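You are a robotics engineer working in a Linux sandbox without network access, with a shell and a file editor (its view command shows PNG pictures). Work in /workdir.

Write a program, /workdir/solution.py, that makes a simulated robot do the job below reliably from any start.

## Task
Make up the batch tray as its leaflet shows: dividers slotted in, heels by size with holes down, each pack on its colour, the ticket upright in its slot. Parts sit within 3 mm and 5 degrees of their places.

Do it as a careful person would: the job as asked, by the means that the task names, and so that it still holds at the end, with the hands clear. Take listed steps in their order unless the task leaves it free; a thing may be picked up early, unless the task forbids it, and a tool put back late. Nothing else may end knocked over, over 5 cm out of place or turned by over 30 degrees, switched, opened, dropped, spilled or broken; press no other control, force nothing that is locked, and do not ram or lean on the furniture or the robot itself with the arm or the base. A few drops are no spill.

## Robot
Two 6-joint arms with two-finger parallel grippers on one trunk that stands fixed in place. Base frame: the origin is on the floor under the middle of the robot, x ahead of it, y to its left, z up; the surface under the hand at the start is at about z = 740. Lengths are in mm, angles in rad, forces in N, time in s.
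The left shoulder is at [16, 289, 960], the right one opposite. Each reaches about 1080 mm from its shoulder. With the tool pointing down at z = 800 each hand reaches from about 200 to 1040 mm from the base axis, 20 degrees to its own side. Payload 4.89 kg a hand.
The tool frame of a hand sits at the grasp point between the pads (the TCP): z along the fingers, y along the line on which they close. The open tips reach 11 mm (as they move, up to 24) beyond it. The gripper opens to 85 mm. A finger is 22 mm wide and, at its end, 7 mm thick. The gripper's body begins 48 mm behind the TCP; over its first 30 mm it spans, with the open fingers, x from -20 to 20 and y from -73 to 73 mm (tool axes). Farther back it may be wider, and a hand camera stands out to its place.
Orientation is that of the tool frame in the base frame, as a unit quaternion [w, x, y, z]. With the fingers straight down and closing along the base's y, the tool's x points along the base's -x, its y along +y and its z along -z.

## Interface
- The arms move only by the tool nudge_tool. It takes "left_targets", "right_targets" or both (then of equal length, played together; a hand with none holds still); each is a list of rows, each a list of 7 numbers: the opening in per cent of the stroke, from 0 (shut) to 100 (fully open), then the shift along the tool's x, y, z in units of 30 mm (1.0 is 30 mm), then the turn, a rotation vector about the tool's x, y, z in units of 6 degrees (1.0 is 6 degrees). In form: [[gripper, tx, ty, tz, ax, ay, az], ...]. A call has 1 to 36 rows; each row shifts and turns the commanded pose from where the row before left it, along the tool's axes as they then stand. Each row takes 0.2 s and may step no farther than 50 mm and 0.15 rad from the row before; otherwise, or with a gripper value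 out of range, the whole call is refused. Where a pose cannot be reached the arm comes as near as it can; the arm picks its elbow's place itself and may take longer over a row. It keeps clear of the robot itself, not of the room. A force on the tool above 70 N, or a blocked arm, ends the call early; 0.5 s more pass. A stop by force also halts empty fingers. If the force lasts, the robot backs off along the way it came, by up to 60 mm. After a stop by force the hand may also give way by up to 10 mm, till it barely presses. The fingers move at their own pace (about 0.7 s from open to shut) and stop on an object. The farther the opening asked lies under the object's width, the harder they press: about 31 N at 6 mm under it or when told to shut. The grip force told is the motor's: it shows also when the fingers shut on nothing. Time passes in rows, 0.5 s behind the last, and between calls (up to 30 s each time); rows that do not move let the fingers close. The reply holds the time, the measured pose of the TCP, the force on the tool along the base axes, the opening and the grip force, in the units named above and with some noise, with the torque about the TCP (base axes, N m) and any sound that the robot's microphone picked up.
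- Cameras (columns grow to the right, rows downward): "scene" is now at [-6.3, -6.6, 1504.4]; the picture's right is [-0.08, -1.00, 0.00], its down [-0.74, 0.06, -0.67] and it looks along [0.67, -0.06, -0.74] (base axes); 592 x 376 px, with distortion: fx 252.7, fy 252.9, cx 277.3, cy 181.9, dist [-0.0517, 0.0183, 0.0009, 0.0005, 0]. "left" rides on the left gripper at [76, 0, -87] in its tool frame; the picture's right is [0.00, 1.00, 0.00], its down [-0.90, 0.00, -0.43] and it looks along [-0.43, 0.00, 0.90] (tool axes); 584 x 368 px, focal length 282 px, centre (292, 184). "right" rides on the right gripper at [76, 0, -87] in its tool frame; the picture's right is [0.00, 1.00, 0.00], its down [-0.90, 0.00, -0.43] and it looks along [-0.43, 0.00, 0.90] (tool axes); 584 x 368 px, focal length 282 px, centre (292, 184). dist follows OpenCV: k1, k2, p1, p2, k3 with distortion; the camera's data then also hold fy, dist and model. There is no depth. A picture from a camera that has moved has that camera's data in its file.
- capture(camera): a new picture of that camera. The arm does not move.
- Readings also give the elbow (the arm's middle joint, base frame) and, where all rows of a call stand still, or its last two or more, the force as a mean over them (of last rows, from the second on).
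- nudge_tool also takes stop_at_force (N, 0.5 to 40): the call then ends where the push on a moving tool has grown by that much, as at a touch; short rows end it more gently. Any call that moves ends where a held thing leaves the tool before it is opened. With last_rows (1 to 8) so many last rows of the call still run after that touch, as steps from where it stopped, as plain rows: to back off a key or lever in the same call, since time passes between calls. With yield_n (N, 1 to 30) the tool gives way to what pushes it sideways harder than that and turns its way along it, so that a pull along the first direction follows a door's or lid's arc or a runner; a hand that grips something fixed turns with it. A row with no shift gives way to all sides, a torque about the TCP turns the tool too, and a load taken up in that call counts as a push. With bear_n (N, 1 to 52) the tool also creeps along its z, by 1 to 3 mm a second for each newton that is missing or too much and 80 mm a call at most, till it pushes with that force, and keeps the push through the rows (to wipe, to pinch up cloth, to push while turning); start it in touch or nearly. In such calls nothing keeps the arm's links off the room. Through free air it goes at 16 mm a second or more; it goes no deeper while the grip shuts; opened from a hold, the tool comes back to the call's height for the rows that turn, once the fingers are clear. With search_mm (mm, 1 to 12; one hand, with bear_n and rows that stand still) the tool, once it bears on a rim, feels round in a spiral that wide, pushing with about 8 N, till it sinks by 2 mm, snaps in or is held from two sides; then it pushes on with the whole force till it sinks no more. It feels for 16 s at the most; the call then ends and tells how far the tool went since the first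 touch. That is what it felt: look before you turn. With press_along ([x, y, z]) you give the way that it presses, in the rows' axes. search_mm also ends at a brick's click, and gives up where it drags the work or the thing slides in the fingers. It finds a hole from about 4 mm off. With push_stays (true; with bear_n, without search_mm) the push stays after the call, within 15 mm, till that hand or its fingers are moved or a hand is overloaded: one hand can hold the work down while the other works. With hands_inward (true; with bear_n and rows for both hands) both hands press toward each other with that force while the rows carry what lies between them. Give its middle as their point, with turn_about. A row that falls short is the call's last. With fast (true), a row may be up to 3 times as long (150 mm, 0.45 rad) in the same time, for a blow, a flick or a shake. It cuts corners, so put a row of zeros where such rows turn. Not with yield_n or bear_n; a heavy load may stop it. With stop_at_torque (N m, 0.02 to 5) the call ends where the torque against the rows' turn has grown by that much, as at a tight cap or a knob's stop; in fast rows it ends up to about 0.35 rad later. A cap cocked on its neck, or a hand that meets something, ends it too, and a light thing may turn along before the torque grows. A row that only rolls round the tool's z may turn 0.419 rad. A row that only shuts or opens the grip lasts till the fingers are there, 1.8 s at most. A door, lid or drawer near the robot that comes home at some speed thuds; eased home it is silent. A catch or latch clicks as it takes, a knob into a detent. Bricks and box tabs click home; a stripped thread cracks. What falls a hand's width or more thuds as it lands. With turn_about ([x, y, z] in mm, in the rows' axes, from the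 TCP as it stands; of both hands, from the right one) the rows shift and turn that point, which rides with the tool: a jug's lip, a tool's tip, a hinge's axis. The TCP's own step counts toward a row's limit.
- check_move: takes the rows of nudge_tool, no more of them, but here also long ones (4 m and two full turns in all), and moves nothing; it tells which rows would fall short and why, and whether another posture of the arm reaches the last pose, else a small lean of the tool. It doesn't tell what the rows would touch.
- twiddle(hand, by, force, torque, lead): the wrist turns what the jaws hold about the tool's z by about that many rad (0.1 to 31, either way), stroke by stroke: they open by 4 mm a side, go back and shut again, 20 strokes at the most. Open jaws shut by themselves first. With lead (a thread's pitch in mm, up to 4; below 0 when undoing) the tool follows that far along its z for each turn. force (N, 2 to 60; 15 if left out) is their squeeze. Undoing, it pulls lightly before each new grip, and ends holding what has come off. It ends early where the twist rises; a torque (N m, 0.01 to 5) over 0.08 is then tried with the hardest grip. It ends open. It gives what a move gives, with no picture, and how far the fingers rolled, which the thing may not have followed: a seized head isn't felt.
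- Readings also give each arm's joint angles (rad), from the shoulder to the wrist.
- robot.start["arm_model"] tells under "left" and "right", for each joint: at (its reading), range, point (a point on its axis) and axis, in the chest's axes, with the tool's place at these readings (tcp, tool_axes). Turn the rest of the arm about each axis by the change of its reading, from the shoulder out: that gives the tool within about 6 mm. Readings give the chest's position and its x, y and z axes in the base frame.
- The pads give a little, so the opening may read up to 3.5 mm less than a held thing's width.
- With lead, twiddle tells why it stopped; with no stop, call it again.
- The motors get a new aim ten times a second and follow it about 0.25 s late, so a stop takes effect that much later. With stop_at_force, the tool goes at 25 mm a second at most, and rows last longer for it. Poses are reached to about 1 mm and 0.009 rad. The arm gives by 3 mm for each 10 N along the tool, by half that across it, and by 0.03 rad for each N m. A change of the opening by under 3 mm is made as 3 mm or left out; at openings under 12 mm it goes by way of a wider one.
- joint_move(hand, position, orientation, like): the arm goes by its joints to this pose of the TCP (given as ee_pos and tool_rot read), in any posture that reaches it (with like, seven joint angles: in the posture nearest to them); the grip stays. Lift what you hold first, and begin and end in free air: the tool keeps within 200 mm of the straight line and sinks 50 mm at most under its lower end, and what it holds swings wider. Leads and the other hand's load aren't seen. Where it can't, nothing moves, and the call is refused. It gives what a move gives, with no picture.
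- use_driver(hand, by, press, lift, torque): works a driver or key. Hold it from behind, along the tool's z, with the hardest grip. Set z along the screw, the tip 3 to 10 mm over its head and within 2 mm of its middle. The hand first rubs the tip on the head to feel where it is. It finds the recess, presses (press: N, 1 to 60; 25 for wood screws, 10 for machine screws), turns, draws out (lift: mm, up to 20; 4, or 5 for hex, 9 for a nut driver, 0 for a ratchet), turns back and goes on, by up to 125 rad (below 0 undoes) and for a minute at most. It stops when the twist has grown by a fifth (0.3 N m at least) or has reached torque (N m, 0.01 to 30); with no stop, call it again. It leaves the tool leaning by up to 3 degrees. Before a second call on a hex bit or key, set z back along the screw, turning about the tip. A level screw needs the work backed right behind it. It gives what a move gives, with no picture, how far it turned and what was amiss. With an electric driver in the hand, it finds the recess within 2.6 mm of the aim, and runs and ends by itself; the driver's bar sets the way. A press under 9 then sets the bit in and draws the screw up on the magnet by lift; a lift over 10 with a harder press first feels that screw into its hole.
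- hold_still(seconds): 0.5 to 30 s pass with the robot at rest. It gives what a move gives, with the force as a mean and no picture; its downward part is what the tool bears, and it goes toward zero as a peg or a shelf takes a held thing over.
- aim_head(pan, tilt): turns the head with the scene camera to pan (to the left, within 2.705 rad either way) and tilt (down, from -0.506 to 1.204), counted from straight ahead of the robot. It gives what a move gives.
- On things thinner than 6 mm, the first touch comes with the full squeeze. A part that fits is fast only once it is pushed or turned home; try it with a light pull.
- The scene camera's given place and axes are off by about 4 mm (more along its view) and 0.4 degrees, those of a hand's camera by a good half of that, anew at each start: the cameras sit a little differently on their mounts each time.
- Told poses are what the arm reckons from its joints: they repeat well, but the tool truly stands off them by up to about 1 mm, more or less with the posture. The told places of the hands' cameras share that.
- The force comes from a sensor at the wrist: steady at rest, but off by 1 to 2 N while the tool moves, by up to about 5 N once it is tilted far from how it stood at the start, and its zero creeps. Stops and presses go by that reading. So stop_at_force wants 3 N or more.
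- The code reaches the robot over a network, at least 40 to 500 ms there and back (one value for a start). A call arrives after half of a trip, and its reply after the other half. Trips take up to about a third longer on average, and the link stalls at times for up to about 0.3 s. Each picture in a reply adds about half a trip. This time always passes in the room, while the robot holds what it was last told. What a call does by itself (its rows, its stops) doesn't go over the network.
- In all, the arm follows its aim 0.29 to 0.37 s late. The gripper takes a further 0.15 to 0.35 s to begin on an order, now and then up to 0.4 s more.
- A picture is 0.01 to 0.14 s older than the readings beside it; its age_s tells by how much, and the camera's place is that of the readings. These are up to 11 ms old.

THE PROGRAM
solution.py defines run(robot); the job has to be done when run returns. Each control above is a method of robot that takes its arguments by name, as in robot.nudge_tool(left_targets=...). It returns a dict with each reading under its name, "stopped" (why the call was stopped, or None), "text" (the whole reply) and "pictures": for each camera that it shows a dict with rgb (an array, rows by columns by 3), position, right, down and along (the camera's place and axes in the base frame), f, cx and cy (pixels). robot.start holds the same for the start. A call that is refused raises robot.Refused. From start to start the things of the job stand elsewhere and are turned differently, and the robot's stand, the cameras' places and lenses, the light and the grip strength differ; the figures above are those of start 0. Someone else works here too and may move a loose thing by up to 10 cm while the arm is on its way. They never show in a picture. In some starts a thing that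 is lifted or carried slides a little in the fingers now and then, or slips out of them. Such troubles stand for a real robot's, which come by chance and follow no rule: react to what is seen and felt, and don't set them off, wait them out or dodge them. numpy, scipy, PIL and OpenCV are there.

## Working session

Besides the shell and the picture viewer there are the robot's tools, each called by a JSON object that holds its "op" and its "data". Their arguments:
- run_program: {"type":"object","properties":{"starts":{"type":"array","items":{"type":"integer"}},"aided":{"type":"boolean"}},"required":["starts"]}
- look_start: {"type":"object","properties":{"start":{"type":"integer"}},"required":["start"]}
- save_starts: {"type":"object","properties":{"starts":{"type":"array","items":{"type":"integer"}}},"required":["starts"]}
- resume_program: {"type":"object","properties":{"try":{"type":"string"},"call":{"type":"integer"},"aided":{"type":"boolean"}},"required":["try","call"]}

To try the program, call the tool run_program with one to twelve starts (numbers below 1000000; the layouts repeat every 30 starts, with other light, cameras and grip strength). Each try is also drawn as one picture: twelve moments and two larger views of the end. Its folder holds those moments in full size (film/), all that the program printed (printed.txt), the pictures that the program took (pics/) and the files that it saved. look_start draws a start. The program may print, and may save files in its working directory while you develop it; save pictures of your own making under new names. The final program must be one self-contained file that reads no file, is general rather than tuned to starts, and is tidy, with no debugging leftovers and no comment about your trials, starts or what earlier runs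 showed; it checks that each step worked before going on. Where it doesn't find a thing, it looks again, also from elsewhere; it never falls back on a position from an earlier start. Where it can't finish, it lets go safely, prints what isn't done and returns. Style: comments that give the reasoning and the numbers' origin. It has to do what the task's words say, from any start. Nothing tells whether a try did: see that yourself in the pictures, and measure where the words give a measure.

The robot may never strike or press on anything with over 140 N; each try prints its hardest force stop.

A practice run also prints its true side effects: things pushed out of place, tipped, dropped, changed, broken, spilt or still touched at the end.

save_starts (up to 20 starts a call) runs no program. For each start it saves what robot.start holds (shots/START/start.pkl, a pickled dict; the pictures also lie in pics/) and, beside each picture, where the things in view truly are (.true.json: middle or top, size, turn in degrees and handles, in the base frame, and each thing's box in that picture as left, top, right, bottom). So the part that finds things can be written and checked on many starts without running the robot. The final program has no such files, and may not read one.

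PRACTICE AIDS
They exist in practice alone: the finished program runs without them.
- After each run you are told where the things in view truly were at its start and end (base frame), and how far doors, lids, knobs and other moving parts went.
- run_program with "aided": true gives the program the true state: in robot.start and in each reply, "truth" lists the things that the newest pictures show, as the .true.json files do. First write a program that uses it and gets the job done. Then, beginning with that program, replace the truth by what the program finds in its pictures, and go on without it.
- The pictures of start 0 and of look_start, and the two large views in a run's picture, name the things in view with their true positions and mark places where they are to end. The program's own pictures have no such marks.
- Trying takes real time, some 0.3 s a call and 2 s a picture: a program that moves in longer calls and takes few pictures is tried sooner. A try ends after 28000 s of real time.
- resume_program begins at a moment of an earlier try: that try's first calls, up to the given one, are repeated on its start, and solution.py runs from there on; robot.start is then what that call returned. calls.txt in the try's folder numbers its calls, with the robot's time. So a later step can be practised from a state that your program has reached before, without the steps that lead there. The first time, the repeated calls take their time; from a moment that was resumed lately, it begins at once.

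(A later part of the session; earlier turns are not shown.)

View /workdir/v/a.png

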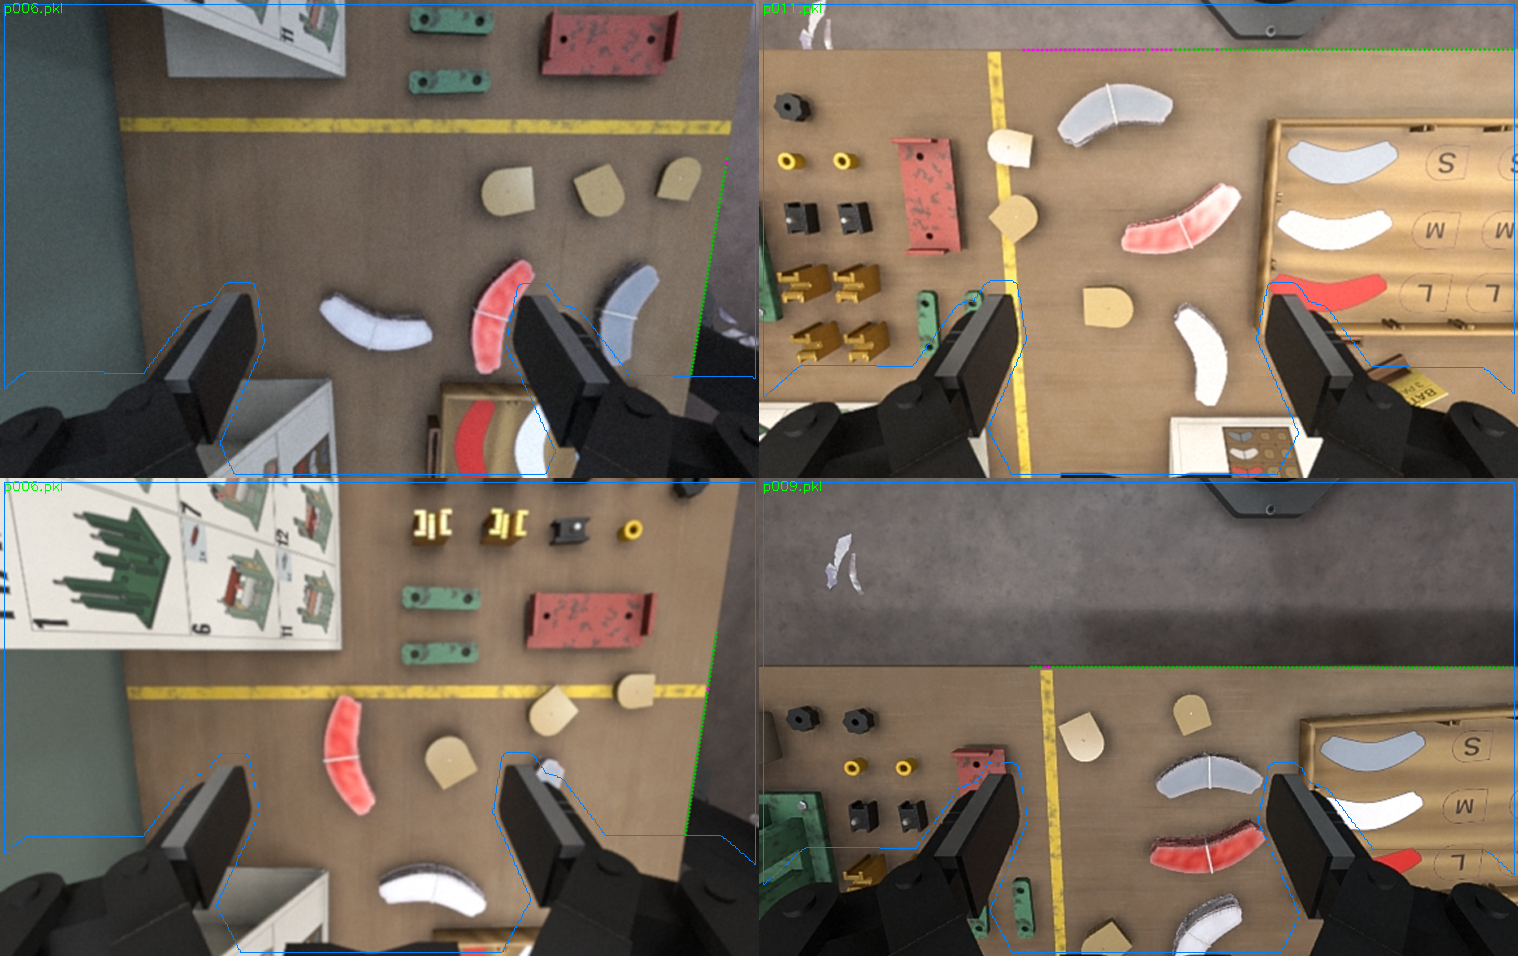

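```bash
cd /workdir && ls && wc -l src/*.py && cat build.sh && cat src/1_head.py src/2_shapes.py
```

```text
__pycache__
ba.py
build.sh
dev
heel_print.pickle
m2.py
m3.py
m4.py
m5.py
meas.py
montage.py
pics
runs
shapes.pickle
shots
show.py
solution.py
src
start0
t1.py
t10.py
t11.py
t12.py
t13.py
t14.py
t15.py
t16.py
t17.py
t18.py
t19.py
t2.py
t20.py
t21.py
t22.py
t3.py
t4.py
t5.py
t6.py
t7.py
t8.py
t9.py
truth.py
v
   77 src/1_head.py
  256 src/2_shapes.py
  318 src/3_vision.py
  169 src/4_arms.py
  231 src/5_scene.py
  286 src/6_plan.py
  561 src/7_job.py
 1898 total
#!/bin/bash
# dev build by default; "final" strips the development lines
cd /workdir
if [ "$1" = final ]; then cat src/[1-9]*.py | grep -v '#DEV$' > solution.py; else cat src/[1-9]*.py dev/log.py > solution.py; fi
python3 -m py_compile solution.py && wc -l solution.py
"""Make up the batch tray: dividers, heels, packs and ticket, in the leaflet's order.

Every thing is found by fitting a model of its edges to pictures of the hand cameras. Each part
is looked at right before it is taken, measured again in the fingers right before it is put in,
and checked once more where it lies. Lengths are in mm, angles in rad, forces in N; a pose is a
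4 x 4 matrix in the base frame.
"""
import collections
import contextlib
import functools
import itertools

import cv2
import numpy as np
from scipy import ndimage, stats
from scipy.spatial.transform import Rotation

DEG = np.pi / 180
HANDS = ("left", "right")
SIDE = {"left": 1, "right": -1}
OTHER = {"left": "right", "right": "left"}


# ------------------------------------------------------------------------------------ poses

def frame(position=(0, 0, 0), turn=(0, 0, 0)):
    pose = np.eye(4)
    pose[:3, :3] = cv2.Rodrigues(np.array(turn, float))[0]
    pose[:3, 3] = position
    return pose


def flat(x, y, z, yaw=0.0):
    return frame((x, y, z), (0, 0, yaw))


def pitched(angle):
    return frame(turn=(0, angle, 0))


def raised(pose, height):
    return frame((0, 0, height)) @ pose


def inverse(pose):
    return np.linalg.inv(pose)


def apply(pose, points):
    return np.asarray(points, float) @ pose[:3, :3].T + pose[:3, 3]


def offset(a, b):
    """Shift and rotation vector that lead from pose a to pose b, in a's axes."""
    step = inverse(a) @ b
    return np.r_[step[:3, 3], Rotation.from_matrix(step[:3, :3]).as_rotvec()]


def distance(a, b):
    return np.linalg.norm(a[:2, 3] - b[:2, 3])


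def yaw_of(pose):
    return np.arctan2(pose[1, 0], pose[0, 0])


def is_level(pose):
    return pose[2, 2] > np.cos(0.5 * DEG)


def wrap(angle):
    return (angle + np.pi) % (2 * np.pi) - np.pi


def corners(xs, ys, zs):
    return np.array(list(itertools.product(xs, ys, zs)), float)


# ----------------------------------------------------------------------------------- shapes
# All sizes were measured on close pictures of the parts. The tray's frame lies on the bench under
# the middle of its inside: x along its length toward the packs, y toward the ticket's slot.
# A part's frame lies in the middle of its underside and is parallel to the tray's once it is in.

BENCH = 740.0                   # height of the bench top
FLOOR, RIM = 6.0, 28.0          # the tray's floor and the top of its walls, over the bench
INSIDE = (160.0, 117.0)         # half length and half width between the walls
WALL = 8.0
ROWS = {"large": 78.0, "medium": 0.0, "small": -78.0, "red": 78.0, "white": 0.0, "grey": -78.0}
HEEL_COLUMNS = (-119.0, -37.0)
PACK_COLUMN = 82.0
LONG_SLOTS, SHORT_SLOTS = (39.0, -39.0), (-78.0, 4.0)   # the long dividers are notched at SHORT_SLOTS
TICKET_SLOT = (82.0, 132.0)

DIVIDER_LENGTH = {"long": 318.8, "short": 232.8}
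DIVIDER_THICKNESS, DIVIDER_HEIGHT = 4.0, 22.0
NOTCH = [(-4.3, 0), (-2.4, 3.5), (-2.4, 11), (2.4, 11), (2.4, 3.5), (4.3, 0)]      # along the edge, depth
TICKET_SIZE = (66.0, 2.0, 55.0)
TICKET_IN_STAND, TICKET_IN_SLOT = 8.0, 12.0     # heights of its lower edge over the bench
RACK = (("short", -45.0), ("short", -15.0), ("long", 15.0), ("long", 45.0))     # across the rack
HEEL_SIZE = {"large": (60.0, 51.0, 17.2), "medium": (53.0, 45.0, 14.9), "small": (46.0, 39.0, 12.3)}
HEEL_SLOPE = 0.158              # the top rises toward the round back; the third size is its middle
HEEL_WIDEST = 0.103             # so many lengths behind the middle
PACK_HEIGHT = 21.5
# The top cover is 0.85 mm larger all round than the printed patch, and lies a little askew on its stack.
TOP_COVER = {"red": (1.0, 0.2, 0.35 * DEG), "white": (-0.3, -1.0, 0.55 * DEG), "grey": (1.1, 0.6, -1.5 * DEG)}

# Right halves of the coloured patches, from the hollow side to the bulging side.
PACK_HALF = {
    "red": [(0, -12.1), (8, -12.5), (19.4, -14.2), (51.3, -22.6), (57, -23.5), (59.2, -22.8),
            (63, -19.1), (68.3, -15.5), (70.5, -12), (71.5, -7.5), (70.3, -3.9), (66.7, -0.9),
            (55, 6.7), (38.5, 15.4), (30.5, 18.6), (20.5, 21.7), (8, 23.7), (0, 24.2)],
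    "white": [(0, -12.2), (6, -12.3), (15.4, -13.7), (27.8, -16.7), (49, -23), (53.3, -23.5),
              (54.8, -22.9), (58, -18.6), (64, -15.1), (66.3, -10.5), (67, -5), (62.9, -1.1), (55, 4.8),
              (45.3, 10.8), (36.3, 15.5), (28.1, 18.9), (19.1, 21.9), (9.4, 23.7), (0, 24.1)],
    "grey": [(0, -12.2), (5.3, -12.3), (15.9, -14.1), (44.8, -22.8), (48.7, -23.1), (52.7, -18.6),
             (58.9, -15.3), (61.3, -11), (62.1, -5.5), (58.6, -1.6), (50.8, 4.6), (42.9, 10),
             (30.6, 16.8), (17.5, 21.4), (9.6, 23.1), (0, 23.7)],
}

# The letters printed in the heels' cells, clockwise, so that the bright floor is on the left.
LETTER = {
    "large": [(8.8, -11.2), (-7.8, -11.2), (-7.8, 11.3), (-3.5, 11.3), (-3.5, -7.5), (8.8, -7.5)],
    "medium": [(-9.7, -9.1), (-9.7, 9.5), (-4.5, 9.5), (-0.1, -4), (4.3, 9.5), (9.4, 9.5), (9.4, -9.1),
               (6.2, -9.1), (6.2, 4.8), (1.2, -9.1), (-1.2, -9.1), (-6.5, 4.8), (-6.5, -9.1)],
    "small": [(-6.3, -10.2), (-9, -7.8), (-9.7, -5.4), (-6, -4.8), (-3.3, -7.6), (0.9, -8.1),
              (3.9, -7.3), (5.2, -4.6), (2.9, -2.1), (-4.2, -0.3), (-7.5, 1.5), (-8.9, 4.7),
              (-8.2, 8.5), (-5.5, 10.7), (-1.9, 11.6), (3.7, 11.3), (6.4, 10.2), (8.3, 6.8),
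              (4.9, 5.9), (2.6, 8.2), (-1.2, 8.7), (-3.8, 7.8), (-4.8, 5.4), (-2.9, 3.2), (4.4, 1.4),
              (7.7, -0.3), (9.4, -4.5), (8.6, -7.9), (6, -10.2), (2.9, -11.2), (-2.8, -11.2)],
}

# What an edge looks like: brighter on its left, an outline that may step either way, or a thin
# dark line. ABSENT marks where a BRIGHT_LEFT edge must not go on: in a notch or past an end.
BRIGHT_LEFT, OUTLINE, LINE, ABSENT = range(4)


def heel_outline(size):
    """Anticlockwise: a flat front, nearly straight flanks and half an ellipse for the back."""
    length, width, _ = HEEL_SIZE[size]
    arc = np.linspace(-np.pi / 2, np.pi / 2, 25)
    back = np.c_[length * (HEEL_WIDEST + (0.5 - HEEL_WIDEST) * np.cos(arc)), width / 2 * np.sin(arc)]
    return np.r_[[(-length / 2, -0.465 * width)], back, [(-length / 2, 0.465 * width)]]


def pack_outline(colour):
    half = np.array(PACK_HALF[colour], float)
    return np.r_[half, half[-2:0:-1] * (-1, 1)]


def grown(outline, margin):
    side = np.roll(outline, -1, 0) - outline
    after = side[:, ::-1] * (1, -1) / np.linalg.norm(side, axis=1)[:, None]
    before = np.roll(after, 1, 0)
    return outline + margin * (before + after) / (1 + np.sum(before * after, 1))[:, None]


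def rectangle(half_x, half_y):
    return np.array([(-half_x, -half_y), (half_x, -half_y), (half_x, half_y), (-half_x, half_y)])


def at_height(outline, z):
    outline = np.asarray(outline, float)
    return np.c_[outline, np.broadcast_to(z, len(outline))]


def along(path, spacing):
    """Points at about that spacing along a path, and its direction at each."""
    steps = np.diff(path, axis=0)
    lengths = np.linalg.norm(steps, axis=1)
    starts = np.r_[0, np.cumsum(lengths)]
    count = max(1, round(starts[-1] / spacing))
    stations = (np.arange(count) + 0.5) * starts[-1] / count
    piece = np.searchsorted(starts, stations) - 1
    tangents = steps[piece] / lengths[piece, None]
    return path[piece] + tangents * (stations - starts[piece])[:, None], tangents


class Model:
    """Points along a thing's edges, and boxes of its own that can hide them, in its frame."""

    def __init__(self):
        self.points, self.tangents = np.zeros((0, 3)), np.zeros((0, 3))
        self.kinds = np.zeros(0, int)
        self.boxes = []

    def trace(self, path, kind, spacing=2.0, closed=True):
        path = np.array(path, float)
        points, tangents = along(np.r_[path, path[:1]] if closed else path, spacing)
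        self.points, self.tangents = np.r_[self.points, points], np.r_[self.tangents, tangents]
        self.kinds = np.r_[self.kinds, np.full(len(points), kind)]
        return self

    def join(self, other, pose):
        self.points = np.r_[self.points, apply(pose, other.points)]
        self.tangents = np.r_[self.tangents, other.tangents @ pose[:3, :3].T]
        self.kinds = np.r_[self.kinds, other.kinds]
        return self

    def block(self, points, margin):
        """Hide what lies behind the box round these points. Edges on its top stay in view."""
        self.boxes.append((points.min(0) - (margin, margin, -0.05), points.max(0) + (margin, margin, -0.05)))
        return self

    def in_sight(self, eye):
        clear = np.ones(len(self.points), bool)
        ray = eye - self.points + 1e-9
        for low, high in self.boxes:
            a, b = (low - self.points) / ray, (high - self.points) / ray
            enter, leave = np.minimum(a, b).max(1), np.maximum(a, b).min(1)
            # A box behind the point does not hide it, but the point is then no part of an outline.
            clear &= (enter > leave) | ((leave < 0) & (self.kinds != OUTLINE))
        return clear


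class Kind:
    """A kind of part: its footprint, its height and the edges that show when it is the right way up."""

    def __init__(self, name, family, outline, height, model, rest=0.0):
        self.name, self.family, self.outline, self.height, self.upright = name, family, outline, height, model
        self.rest = rest        # height of its underside over the bench before it is taken
        self.faces = {}         # of a plate, the edges that show when its side +y or -y is up
        self.half_length = outline[:, 0].max()
        ring = along(np.r_[outline, outline[:1]], 6.0)[0]
        self.body = np.concatenate([at_height(ring, z) for z in np.linspace(0, height, 4)])
        self.middle = frame((0, 0, height / 2))

    def model(self, pose):
        # From 25 degrees on, a plate's face shows more of itself than its thin top.
        return self.faces[np.sign(pose[2, 1])] if self.faces and abs(pose[2, 1]) > 0.42 else self.upright

    def straightened(self, pose):
        """Upright, with its top where it was."""
        return flat(*apply(pose, (0, 0, self.height))[:2], pose[2, 3], yaw_of(pose))

    def __str__(self):
        return f"{self.name} {self.family}".strip()


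def face_models(profile, thickness, kind):
    """Both faces of a plate from their (x, z) outline, which runs anticlockwise as seen from -y."""
    x, z = np.array(profile, float).T
    return {side: Model().trace(np.c_[x, np.full(len(x), side * thickness / 2), z][::-side], kind) for side in (1, -1)}


def trace_bar(model, pose, start, end, kind, spacing=3.0):
    """Both edges of a divider's bright top, from start to end along it."""
    for way in (1, -1):
        edge = [(x, -way * DIVIDER_THICKNESS / 2, DIVIDER_HEIGHT) for x in (start, end)[::way]]
        model.trace(apply(pose, edge), kind, spacing, closed=False)


def divider_kind(name):
    half, height = DIVIDER_LENGTH[name] / 2, DIVIDER_HEIGHT
    upper, lower = (SHORT_SLOTS, ()) if name == "long" else ((), LONG_SLOTS[::-1])
    mouths = [x + side * NOTCH[-1][0] for x in upper for side in (-1, 1)]
    stops = [-half] + mouths + [half]
    top = Model()
    for start, end in zip(stops[::2], stops[1::2]):
        trace_bar(top, frame(), start, end, BRIGHT_LEFT)
    for start, end in zip(mouths[::2], mouths[1::2]):
        trace_bar(top, frame(), start + 1.5, end - 1.5, ABSENT, 1.0)
    for way in (1, -1):
        top.trace([(way * half, way * y, height) for y in (-1.2, 1.2)], BRIGHT_LEFT, 0.4, closed=False)
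        trace_bar(top, frame(), way * (half + 22) - 18, way * (half + 22) + 18, ABSENT)
    kind = Kind(name, "divider", rectangle(half, DIVIDER_THICKNESS / 2), height, top, rest=6.0)
    kind.faces = face_models(
        [(-half, 0)] + [(x + dx, depth) for x in lower for dx, depth in NOTCH] + [(half, 0), (half, height)]
        + [(x - dx, height - depth) for x in upper[::-1] for dx, depth in NOTCH] + [(-half, height)],
        DIVIDER_THICKNESS, BRIGHT_LEFT)
    return kind


def heel_kind(size):
    outline = heel_outline(size)
    top = at_height(outline, HEEL_SIZE[size][2] + HEEL_SLOPE * outline[:, 0])
    return Kind(size, "heel", outline, top[:, 2].max(), Model().trace(top, BRIGHT_LEFT))


def pack_kind(colour):
    outline = grown(pack_outline(colour), 0.85)
    x, y, yaw = TOP_COVER[colour]
    top = apply(flat(x, y, 0, yaw), at_height(outline, PACK_HEIGHT))
    return Kind(colour, "pack", outline, PACK_HEIGHT, Model().trace(top, BRIGHT_LEFT))


def ticket_kind():
    length, thickness, height = TICKET_SIZE
    x, y = length / 2, thickness / 2
    standing, hidden = Model(), RIM - TICKET_IN_SLOT        # by its stand or its slot
    for side in (1, -1):
        standing.trace([(-x, side * y, hidden), (-x, side * y, height), (x, side * y, height), (x, side * y, hidden)],
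                       OUTLINE, closed=False)
        # All that shows of its ends from straight above.
        standing.trace([(side * x, -0.5, height), (side * x, 0.5, height)], OUTLINE, 0.2, closed=False)
    standing.block(corners((-x, x), (-y, y), (0, height)), -0.05)
    kind = Kind("", "ticket", rectangle(x, y), height, standing, rest=TICKET_IN_STAND)
    kind.faces = face_models([(-x, 0), (x, 0), (x, height), (-x, height)], thickness, OUTLINE)
    return kind


DIVIDERS = {name: divider_kind(name) for name in DIVIDER_LENGTH}
HEELS = [heel_kind(size) for size in HEEL_SIZE]
PACKS = [pack_kind(colour) for colour in PACK_HALF]
TICKET = ticket_kind()

# The places in the tray's frame, in the leaflet's order. A plate that is the same at both ends may stand either way round.
PLACES = {
    DIVIDERS["long"]: [flat(0, y, FLOOR) for y in LONG_SLOTS],
    DIVIDERS["short"]: [flat(x, 0, FLOOR, way * np.pi / 2) for x in SHORT_SLOTS for way in (1, -1)],
    **{kind: [flat(x, ROWS[kind.name], FLOOR) for x in HEEL_COLUMNS] for kind in HEELS},
    **{kind: [flat(PACK_COLUMN, ROWS[kind.name], FLOOR)] for kind in PACKS},
    TICKET: [flat(*TICKET_SLOT, TICKET_IN_SLOT, yaw) for yaw in (0, np.pi)],
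}


def tray_model(contents=()):
    """The prints on the tray's floor and the tops of its dividers; contents are (kind, pose in the tray)."""
    model, z = Model(), FLOOR + 0.3
    for size, x in itertools.product(HEEL_SIZE, HEEL_COLUMNS):
        model.trace(at_height(heel_outline(size) + (x, ROWS[size]), z), LINE, 4)
        model.trace(at_height(np.add(LETTER[size], (x, ROWS[size])), z), BRIGHT_LEFT, 3)
    for colour in PACK_HALF:
        model.trace(at_height(pack_outline(colour) + (PACK_COLUMN + 0.2, ROWS[colour]), z), OUTLINE, 4)
    x, y = INSIDE
    for way in (1, -1):
        model.block(corners((way * x, way * (x + WALL)), (-y, y), (FLOOR, RIM)), 1.5)
        model.block(corners((-x, x), (way * y, way * (y + WALL)), (FLOOR, RIM)), 1.5)
    for kind, pose in contents:
        model.block(apply(pose, kind.body), 1.5)
        if kind.family == "divider" and is_level(pose):
            half = kind.half_length - 8        # short of the ribs
            trace_bar(model, pose, -half, half, BRIGHT_LEFT, 6.0)
    return model
```

```bash
cd /workdir && cat src/3_vision.py
```

```text
# ----------------------------------------------------------------------------------- vision

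def tip_reach(opening):
    """How far the finger tips stand beyond the TCP: they swing on 57.5 mm links."""
    return np.sqrt(57.5 ** 2 - (opening / 2 - 5.5) ** 2) - 33.0


def finger_bodies(opening):
    """Convex pieces of both fingers in the tool frame: pad, its backing and the linkage."""
    y, tip = opening / 2, tip_reach(opening)
    finger = [corners((-11, 11), (y, y + 7), (tip - 38, tip)),
              np.r_[corners((-8, 8), (y + 7,), (tip - 42, tip - 5)), corners((-8, 8), (y + 13.5,), (tip - 42, tip - 9))],
              np.r_[corners((-15, 15), (y, y + 33), (tip - 41,)), corners((-20, 20), (7, 70), (-72,))]]
    return finger + [piece * (1, -1, 1) for piece in finger]


HAND_BODIES = [np.r_[corners((-20, 20), (-20, 20), (-48,)), corners((-56, 42), (-72, 72), (-80, -95)),
                     corners((-56, 56), (-56, 56), (-300,))],
               corners((40, 100), (-24, 24), (-80, -130))]


class View:
    """A hand camera's picture, with its place and the parts of it that hands and loads hide."""

    def __init__(self, hand, picture, mount):
        axes = np.column_stack([picture["right"], picture["down"], picture["along"]])
        self.told = frame(picture["position"], Rotation.from_matrix(axes).as_rotvec())
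        self.hand, self.mount = hand, mount
        self.f = picture["f"]
        # The given centre counts from the picture's corner, the arrays from the first pixel's middle.
        self.centre = np.array([picture["cx"], picture["cy"]]) - 0.5
        self.image = cv2.GaussianBlur(np.asarray(picture["rgb"], np.float32), (0, 0), 0.6)
        self.free = np.zeros(self.image.shape[:2], np.uint8)
        self.free[3:-3, 3:-3] = 1
        # Most of a picture is plain, so the median step between pixels tells the grain.
        self.grain = 1.0 + 2.0 * np.median(np.abs(self.image[:, 2:] - self.image[:, :-2]))

    @property
    def pose(self):
        return self.told @ frame(self.mount[:3], self.mount[3:])

    def project(self, points):
        local = apply(inverse(self.pose), points)
        return local[..., :2] / np.maximum(local[..., 2:], 5.0) * self.f + self.centre, local

    def rays(self, pixels):
        """For each pixel, the step along its ray that goes 1 mm deeper into the picture."""
        level = (pixels - self.centre) / self.f
        return np.concatenate([level, np.ones_like(level[..., :1])], -1) @ self.pose[:3, :3].T

    def paint(self, mask, points, value, margin):
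        pixels, local = self.project(points)
        if local[:, 2].max() > 20:
            hull = cv2.convexHull(np.round(pixels).astype(np.int32))
            cv2.fillConvexPoly(mask, hull, value)
            cv2.polylines(mask, [hull], True, value, 2 * margin)

    def hide(self, points, margin=3):
        self.paint(self.free, points, 0, margin)

    def sample(self, pixels, source=None):
        pixels = pixels.astype(np.float32)
        return cv2.remap(self.image if source is None else source, pixels[..., 0], pixels[..., 1],
                         cv2.INTER_LINEAR)

    def shows(self, points):
        return self.sample(self.project(points)[0][None], self.free)[0] > 0

    def colours(self, points):
        pixels = self.project(points)[0][None]
        return self.sample(pixels)[0][self.sample(pixels, self.free)[0] > 0]

    def plan(self, grid):
        """The picture redrawn on a level grid of points, and where that is not hidden."""
        pixels, local = self.project(grid)
        cell = np.linalg.norm(grid[0, 1] - grid[0, 0]) * self.f / max(np.median(local[..., 2]), 50)
        smooth = cv2.GaussianBlur(self.image, (0, 0), max(0.3, 0.4 * cell))
        return self.sample(pixels, smooth), self.sample(pixels, self.free) > 0


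class Match:
    """Where a model's visible edges show in a picture, looking up to reach mm to either side.

    Per point: off, how far beside it the edge lies (px); clear, how plain that edge is (0 to 1);
    scale, the size of a millimetre (px); by_pose and by_mount, how the point moves across its edge
    with the thing's pose and with the camera's.
    """

    def __init__(self, view, model, pose, reach):
        points = apply(pose, model.points)
        pixels, local = view.project(points)
        tangent = view.project(points + model.tangents @ pose[:3, :3].T)[0] - pixels
        scale = view.f / np.maximum(local[:, 2], 5.0)
        length = np.linalg.norm(tangent, axis=1)
        self.seen = seen = (view.shows(points) & (length > 0.25 * scale)
                            & model.in_sight(apply(inverse(pose), view.pose[:3, 3])))
        self.reach, self.scale, self.kinds = reach, scale[seen], model.kinds[seen]
        local, tangent = local[seen], tangent[seen] / length[seen, None]
        normal = tangent[:, ::-1] * (1, -1)
        self.off = self.clear = np.zeros(0)
        if seen.any():
            self.off, self.clear = self.search(view, pixels[seen], tangent, normal)
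        in_camera = np.c_[normal, -np.sum(normal * local[:, :2], 1) / local[:, 2]] * self.scale[:, None]
        in_thing = in_camera @ view.pose[:3, :3].T @ pose[:3, :3]
        self.by_pose = np.c_[in_thing, np.cross(model.points[seen], in_thing)]
        self.by_mount = -np.c_[in_camera, np.cross(local, in_camera)]

    def search(self, view, pixels, tangent, normal):
        span = max(2.5, self.reach * np.median(self.scale))
        steps = np.arange(-np.ceil(2 * span) - 3, np.ceil(2 * span) + 4) / 2     # half pixels
        across = pixels[:, None] + normal[:, None] * steps[:, None]
        profile = sum(view.sample(across + k * tangent[:, None]) for k in (-1, 0, 1)) / 3
        # The colour that shows a step best counts: where red and green are burnt out, blue may not be.
        rise = profile[:, 5:-1] - profile[:, 1:-5]
        dip = (profile[:, 6:] + profile[:, :-6] - 2 * profile[:, 3:-3]).mean(2)
        kinds, steps = self.kinds[:, None], steps[3:-3]
        response = np.select([kinds == LINE, kinds == OUTLINE], [dip, np.abs(rise).max(2)], rise.max(2))

        middle = response[:, 1:-1]
        peak = (middle >= response[:, :-2]) & (middle > response[:, 2:])
        peak &= view.sample(across[:, 4:-4], view.free) > 0
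        merit = np.sqrt(np.maximum(middle, 0)) * peak * np.exp(-0.5 * (steps[1:-1] / span) ** 2)
        row, best = np.arange(len(merit)), merit.argmax(1) + 1
        before, top, after = (response[row, best + k] for k in (-1, 0, 1))
        off = steps[best] + 0.25 * (before - after) / np.minimum(before - 2 * top + after, -1e-6)
        found = merit.max(1) > 0
        return off * found, found * top ** 2 / (top ** 2 + (1.5 * view.grain) ** 2)

    def weights(self):
        """For least squares: a plain edge is good to half a pixel, and far ones are likely strays."""
        width = np.maximum(0.6, 0.5 * self.reach * self.scale)
        return (self.kinds != ABSENT) * self.clear / (1 + (self.off / width) ** 2) ** 2 / 0.5 ** 2


def agreement(views, model, pose, least=0.3):
    """The share of the visible edges that lie within 0.8 mm or 0.8 px; 0 if too few are in view."""
    hits, count, seen = 0.0, 0, False
    for view in views:
        match = Match(view, model, pose, 2.5)
        hit = match.clear * (np.abs(match.off) < 0.8 * np.maximum(1, match.scale))
        hits += np.sum(np.where(match.kinds == ABSENT, -2, 1) * hit)
        count += np.sum(match.kinds != ABSENT)
        seen |= match.seen
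    return float(hits / count) if np.mean(seen) >= least and count else 0.0


def gauss_newton(terms, spread, state):
    """One step for unknowns now at state, each expected within its spread of zero (0 holds it fast)."""
    matrix, pull = np.eye(len(spread)), -state / np.where(spread > 0, spread, np.inf)
    for match, slope in terms:
        slope, weights = slope * spread, match.weights()
        matrix += slope.T @ (slope * weights[:, None])
        pull += slope.T @ (weights * match.off)
    return np.linalg.solve(matrix, pull) * spread


LYING = (30, 30, 0, 0, 0, 0.5)      # a thing on level ground can only shift and turn
STANDING = (30, 30, 0, 0.05, 0, 0.5)        # the ticket may also lean by some 4 degrees in its stand
TUMBLED = (10, 10, 10, 0.3, 0.3, 0.3)


def fit(views, model, pose, spread=LYING, reaches=(5, 3, 2, 1, 1), least=0.3):
    """Move a model onto its edges in the pictures. Returns the agreement and the pose."""
    moved = np.zeros(6)
    for reach in reaches:
        matches = [Match(view, model, pose, reach) for view in views]
        step = gauss_newton([(match, match.by_pose) for match in matches], np.array(spread, float), moved)
        pose, moved = pose @ frame(step[:3], step[3:]), moved + step
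    return agreement(views, model, pose, least), pose


def best_fit(views, model, poses, **options):
    return max((fit(views, model, pose, **options) for pose in poses), key=lambda result: result[0],
               default=(0.0, None))


def calibrate(views, model, pose):
    """Correct both cameras' mounts on pictures of one thing from many sides. Returns its pose.

    The task gives a mount as off by some 2 mm, more along its view, and 0.25 degrees. The arm's own
    error, about 0.4 mm, differs with the posture, so each picture gets a small correction of its own.
    """
    mount, arm = (2, 2, 3.5, 0.005, 0.005, 0.005), (0.4, 0.4, 0.4, 0.0007, 0.0007, 0.0007)
    spread = np.concatenate([LYING, mount, mount] + [arm] * len(views))
    state = np.zeros((3 + len(views), 6))
    # While most edges are still matched to their neighbours, each round gains only a little.
    for reach in np.repeat((8, 6, 4, 3, 2, 1), 4):
        terms = []
        for index, view in enumerate(views):
            rows = [1 + HANDS.index(view.hand), 3 + index]
            view.mount = state[rows].sum(0)
            match = Match(view, model, pose, reach)
            slope = np.zeros((len(match.off),) + state.shape)
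            slope[:, 0], slope[:, rows] = match.by_pose, match.by_mount[:, None]
            terms.append((match, slope.reshape(-1, state.size)))
        step = gauss_newton(terms, spread, state.ravel()).reshape(-1, 6)
        pose, state = pose @ frame(step[0, :3], step[0, 3:]), state + step
    return pose, dict(zip(HANDS, state[1:3]))


def level_grid(centre, half, cell, z):
    xs, ys = (np.arange(c - h, c + h + cell / 2, cell) for c, h in zip(centre, np.broadcast_to(half, 2)))
    return np.stack(np.broadcast_arrays(xs[None], ys[:, None], float(z)), -1)


def edge_field(views, grid):
    """Direction of the edges on a level, as a doubled angle so that bright and dark sides count alike."""
    field, count = np.zeros(grid.shape[:2] + (2,), np.float32), np.zeros(grid.shape[:2], np.float32)
    for view in views:
        image, free = view.plan(grid)
        free = ndimage.binary_erosion(free)
        gx, gy = cv2.Sobel(image, -1, 1, 0) / 4, cv2.Sobel(image, -1, 0, 1) / 4
        energy = (gx * gx + gy * gy).sum(2) + 3 * (2.5 * view.grain) ** 2
        field += np.stack([(gx * gx - gy * gy).sum(2), 2 * (gx * gy).sum(2)], -1) * (free / energy)[..., None]
        count += free
    return cv2.GaussianBlur(field / np.maximum(count, 1)[..., None], (0, 0), 0.7)


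class Sweep:
    """Tries models at every place within half of centre, on the pictures' edges redrawn layer by layer."""

    LAYER, DIRECTIONS = 3.0, 12

    def __init__(self, views, centre, half, radius, cell=2.0):
        self.views, self.cell, self.border = views, cell, int(radius / cell) + 2
        self.grid = level_grid(centre, np.add(half, self.border * cell), cell, BENCH)
        self.centre, self.half, self.layers = centre, half, {}

    def covers(self, point):
        return bool(np.all(np.abs(point[:2] - self.centre[:2]) < self.half))

    def layer(self, index):
        """For each direction, how well an edge that way fits at each place of a layer."""
        if index not in self.layers:
            field = edge_field(self.views, self.grid + (0, 0, index * self.LAYER))
            angles = np.linspace(0, 2 * np.pi, self.DIRECTIONS, endpoint=False)
            self.layers[index] = [-field @ np.float32([np.cos(angle), np.sin(angle)]) for angle in angles]
        return self.layers[index]

    def likeliest(self, model, stance, yaws, count, most_points=70):
        """The best places and yaws for a model at the height and tilt of stance, as (score, pose)."""
        # An edge that stands upright has no direction on a layer.
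        some = np.flatnonzero(np.abs(model.tangents @ stance[2, :3]) < 0.9)
        some = some[::len(some) // most_points + 1]
        height, width = np.subtract(self.grid.shape[:2], 2 * self.border)
        best, best_yaw = np.full((height, width), -np.inf, np.float32), np.zeros((height, width))
        for yaw in yaws:
            pose = flat(0, 0, -BENCH, yaw) @ stance
            spots = np.round(apply(pose, model.points[some]) / (self.cell, self.cell, self.LAYER)).astype(int)
            tx, ty, _ = pose[:3, :3] @ model.tangents[some].T
            # Where there must be no edge, one counts against the place: half a turn of the doubled angle.
            turns = np.arctan2(ty, tx) / np.pi + (model.kinds[some] == ABSENT) / 2
            directions = np.round(turns * self.DIRECTIONS).astype(int) % self.DIRECTIONS
            score = np.zeros_like(best)
            for (x, y, z), direction in zip((spots + (self.border, self.border, 0)).tolist(), directions):
                score += self.layer(z)[direction][y:y + height, x:x + width]
            best_yaw[score > best] = yaw
            np.maximum(score, best, out=best)
        rows, columns = np.nonzero(best == ndimage.maximum_filter(best, int(14 / self.cell) | 1))
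        order = np.argsort(-best[rows, columns])[:count]
        return [(best[row, column] / len(spots),
                 flat(*self.grid[row + self.border, column + self.border, :2], 0, best_yaw[row, column]) @ stance)
                for row, column in zip(rows[order], columns[order])]


def yellowness(view):
    """Green over the mean of red and blue, against the picture's median, which tells the camera's colour cast.

    Bench, paper and steel come to 1, the tray's wood to 1.2 at most, and the ticket to 1.3 or more even in a glare.
    """
    red, green, blue = np.moveaxis(view.image + 5, 2, 0)
    ratio = green ** 2 / (red * blue)
    return np.where((red > 0.75 * green) & (view.free > 0), ratio / np.median(ratio[view.free > 0]), np.float32(1))


def yellow_spots(views, heights):
    """Where yellow patches no larger than the ticket lie, if their middles are at those heights over the bench."""
    spots = {}
    for view in views:
        yellow = yellowness(view)
        for least in (1.25, 1.45):      # how yellow it looks depends on the light
            _, _, boxes, middles = cv2.connectedComponentsWithStats((yellow > least).astype(np.uint8))
            for (_, _, width, height, area), ray in zip(boxes[1:], view.rays(middles[1:])):
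                for z in heights:
                    depth = (BENCH + z - view.pose[2, 3]) / min(ray[2], -1e-3)
                    pixel = depth / view.f
                    if 25 < max(width, height) * pixel < 110 and area * pixel ** 2 > 250:
                        spot = view.pose[:3, 3] + depth * ray
                        spots[tuple(np.round(spot / 7))] = spot
    return list(spots.values())


def yellow_cards(views, spots):
    """For each spot, how the ticket would best lie there to be yellow within its outline and not round it."""
    length, _, height = TICKET_SIZE
    ring = along(np.array([(-1, 0, -1), (1, 0, -1), (1, 0, 1), (-1, 0, 1), (-1, 0, -1)], float), 0.4)[0]
    points = np.r_[ring * (length / 2 - 5, 0, height / 2 - 5), ring * (length / 2 + 5, 0, height / 2 + 5)]
    turns = Rotation.from_euler("ZXY", list(itertools.product(range(0, 360, 15), range(0, 91, 15), range(0, 180, 15))),
                                degrees=True)
    turned = np.einsum("tij,pj->tpi", turns.as_matrix(), points)
    masks, found = [np.clip((yellowness(view) - 1.1) / 0.25, 0, 1) for view in views], []
    for spot in spots:
        seen = np.mean([view.sample(view.project(turned + spot)[0], mask) for view, mask in zip(views, masks)], 0)
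        scores = seen[:, :len(ring)].mean(1) - seen[:, len(ring):].mean(1)
        found += [(scores[k], frame(spot, turns[k].as_rotvec()) @ inverse(TICKET.middle))
                  for k in np.argsort(-scores)[:4] if scores[k] > 0.2]
    return found


def top_up(views, pose):
    """The ticket's pose, turned end for end if need be: its heading is printed near its top, and its foot is blank."""
    length, _, height = TICKET_SIZE
    band = corners(np.linspace(-0.35, 0.35, 24) * length, (0,), np.linspace(0.7, 0.86, 5) * height)
    turned = pose @ TICKET.middle @ pitched(np.pi) @ inverse(TICKET.middle)
    # The brightest picture of a band counts, since a wall may hide it in another.
    return min(pose, turned, key=lambda pose: max(
        (colours.mean() for view in views if len(colours := view.colours(apply(pose, band)))), default=0))
```

```bash
cd /workdir && cat src/4_arms.py
```

```text
# ------------------------------------------------------------------------------------- arms

STROKE = 85.0
DOWN = frame(turn=(0, np.pi, 0))        # fingers down, the camera toward -x
CAMERA_IN_TOOL = np.array([76.0, 0.0, -87.9])
CAMERA_TILT = 25.5 * DEG
# From robot.start["arm_model"]: where each arm's first axis stands, its two long links, how far the
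# wrist lies to the side of them and ahead of them, and the length from the wrist to the TCP.
ARM_BASE = (60.0, 420.0, 960.0)
UPPER_ARM, FOREARM = 425.0, 392.0
WRIST_ASIDE, WRIST_AHEAD, TOOL_LENGTH = 134.0, 100.0, 242.0
ROLL_LIMIT = 3.054


class Trouble(Exception):
    """A step did not work."""


class Dropped(Trouble):
    def __init__(self, point):
        super().__init__("the part has left the fingers")
        self.point = point


class Posture:
    """How an arm stands, elbow up, with its tool at a pose."""

    def __init__(self, hand, pose):
        base, axis = np.multiply(ARM_BASE, (1, SIDE[hand], 1)), pose[:3, 2]
        wrist = pose[:3, 3] - TOOL_LENGTH * axis
        self.radius = np.linalg.norm((wrist - base)[:2])
        self.heading = (np.arctan2(*(wrist - base)[1::-1])
                        + SIDE[hand] * np.arcsin(min(1.0, WRIST_ASIDE / self.radius)))
        aside = np.array([-np.sin(self.heading), np.cos(self.heading), 0])
        ahead = np.cross(axis, aside)
        ahead /= np.linalg.norm(ahead)
        knuckle = wrist - WRIST_AHEAD * ahead
        forearm_end = knuckle + SIDE[hand] * WRIST_ASIDE * aside
        self.stretch = np.linalg.norm(forearm_end - base)
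        self.roll = np.arctan2(np.cross(ahead, pose[:3, 0]) @ axis, -ahead @ pose[:3, 0])
        line = (forearm_end - base) / self.stretch
        along = (UPPER_ARM ** 2 - FOREARM ** 2 + self.stretch ** 2) / (2 * self.stretch)
        elbow = base + along * line + np.sqrt(max(0, UPPER_ARM ** 2 - along ** 2)) * np.cross(line, aside)
        hand_points = apply(pose, [(0, 0, 0), (0, 0, -80), (0, 0, -160), CAMERA_IN_TOOL])
        self.skeleton = np.r_[hand_points, [wrist, knuckle], np.linspace(forearm_end, elbow, 5)]

    def possible(self, spare=0.0):
        """With a little in hand at full stretch and at the wrist's stop, and not folded onto itself."""
        return (self.stretch < UPPER_ARM + FOREARM - 6 - spare and abs(self.roll) < ROLL_LIMIT - 0.06
                and self.radius > 280)


def lean_and_yaw(pose):
    """A tool's turn as a yaw about the vertical, followed by a lean about a level axis."""
    axis = np.cross((0, 0, -1), pose[:3, 2])
    sine = np.linalg.norm(axis)
    lean = axis * np.arctan2(sine, -pose[2, 2]) / max(sine, 1e-9)
    return lean, yaw_of(frame(turn=-lean) @ pose @ DOWN)


def path(hand, start, goal, step, turn):
    """Poses along the straight line to goal. The yaw goes the way round that the wrist allows."""
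    (lean0, yaw0), (lean1, yaw1) = lean_and_yaw(start), lean_and_yaw(goal)
    a, b = Posture(hand, start), Posture(hand, goal)
    swing = b.roll - a.roll + b.heading - a.heading
    swing += wrap(yaw1 - yaw0 - swing)
    shift = goal[:3, 3] - start[:3, 3]
    count = int(max(np.linalg.norm(shift) / step, (abs(swing) + np.linalg.norm(lean1 - lean0)) / turn)) + 1
    return [frame(start[:3, 3] + t * shift, lean0 + t * (lean1 - lean0)) @ flat(0, 0, 0, yaw0 + t * swing) @ DOWN
            for t in np.arange(1, count + 1) / count]


def camera_at(position, yaw, pitch):
    """The tool pose that puts the hand camera there, looking pitch ahead of straight down."""
    return flat(*position, yaw) @ pitched(CAMERA_TILT - pitch) @ DOWN @ frame(-CAMERA_IN_TOOL)


def camera_on(target, reach, yaw, slant):
    """Look at target from reach away, slant off the vertical. It shows above the fingers in the picture."""
    ray = np.array([np.sin(slant) * np.cos(yaw), np.sin(slant) * np.sin(yaw), -np.cos(slant)])
    return camera_at(target - reach * ray, yaw, slant + 10 * DEG)


class Arms:
    """Moves the hands to poses in the base frame and takes their pictures."""

    def __init__(self, robot):
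        self.robot, self.reading = robot, robot.start
        self.aim = {hand: self.pose(hand) for hand in HANDS}    # where nudge_tool's next rows start from
        self.opening = {hand: STROKE for hand in HANDS}
        self.load = {hand: None for hand in HANDS}      # the width of what a hand holds
        self.mount = {hand: np.zeros(6) for hand in HANDS}

    def pose(self, hand):
        w, x, y, z = self.reading[f"{hand}_tool_rot"]
        return frame(self.reading[f"{hand}_ee_pos"], Rotation.from_quat([x, y, z, w]).as_rotvec())

    def width(self, hand):
        return self.reading[f"{hand}_gripper_width"]

    def play(self, poses, **options):
        """Run each hand through its list of poses. Returns why that was stopped, if it was."""
        count = max(map(len, poses.values()))
        rows = {}
        for hand, way in poses.items():
            way = [self.aim[hand]] + way + way[-1:] * (count - len(way))
            steps = [offset(a, b) / np.repeat([30, 6 * DEG], 3) for a, b in zip(way, way[1:])]
            rows[hand] = [[100 * self.opening[hand] / STROKE] + step.tolist() for step in steps]
        for first in range(0, count, 36):
            try:
                self.reading = self.robot.nudge_tool(
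                    **{f"{hand}_targets": rows[hand][first:first + 36] for hand in rows}, **options)
            except self.robot.Refused as refusal:
                self.aim = {hand: self.pose(hand) for hand in HANDS}
                raise Trouble(f"a move was refused ({refusal})") from None
            if self.reading["stopped"]:
                break
        for hand, way in poses.items():
            # A pose is reached to about a millimetre, so a reading only pulls the reckoned aim part of
            # the way. After a stop, or where the arm fell short, the reading is all there is.
            miss = offset(way[-1], self.pose(hand))
            lost = (self.reading["stopped"] or "bear_n" in options
                    or np.linalg.norm(miss[:3]) > 4 or np.linalg.norm(miss[3:]) > 2 * DEG)
            miss *= 1.0 if lost else 0.0 if options else 0.3
            self.aim[hand] = way[-1] @ frame(miss[:3], miss[3:])
        for hand in HANDS:
            if self.load[hand] and not self.grips(hand, self.load[hand]):
                self.load[hand] = None
                raise Dropped(self.pose(hand)[:3, 3])
        return self.reading["stopped"]

    def grips(self, hand, width):
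        """Empty fingers go on to the opening asked, 7 mm under the width; on a thing they stop at most 3.5 mm under it."""
        stop = self.reading["stopped"] or ""
        return max(0.7, width - 5) < self.width(hand) < width + 3 and not ("left the tool" in stop and f"{hand} hand" in stop)

    def move(self, hand, *goals, step=45.0, turn=0.14, **options):
        way = []
        for goal in goals:
            way += path(hand, way[-1] if way else self.aim[hand], goal, step, turn)
        return self.play({hand: way}, **options)

    def move_both(self, goals):
        return self.play({hand: path(hand, self.aim[hand], goal, 45.0, 0.14) for hand, goal in goals.items()})

    def grip(self, hand, opening):
        """Set the fingers and wait for them."""
        self.opening[hand] = float(np.clip(opening, 0, STROKE))
        self.play({hand: [self.aim[hand]] * 3})

    def shut_on(self, hand, width):
        """Grip a thing of that width with the full squeeze. Returns whether it is there."""
        self.grip(hand, width - 7)
        if self.grips(hand, width):
            self.load[hand] = self.width(hand)
        return bool(self.load[hand])

    def let_go(self, hand, margin):
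        width, self.load[hand] = self.load[hand] or self.width(hand), None
        self.grip(hand, width + margin)

    def view(self, hand):
        view = View(hand, self.robot.capture(camera=hand)["pictures"][hand], self.mount[hand])
        for other in HANDS:
            for body in finger_bodies(self.width(other)) + (HAND_BODIES if other != hand else []):
                view.hide(apply(self.pose(other), body))
        return view
```

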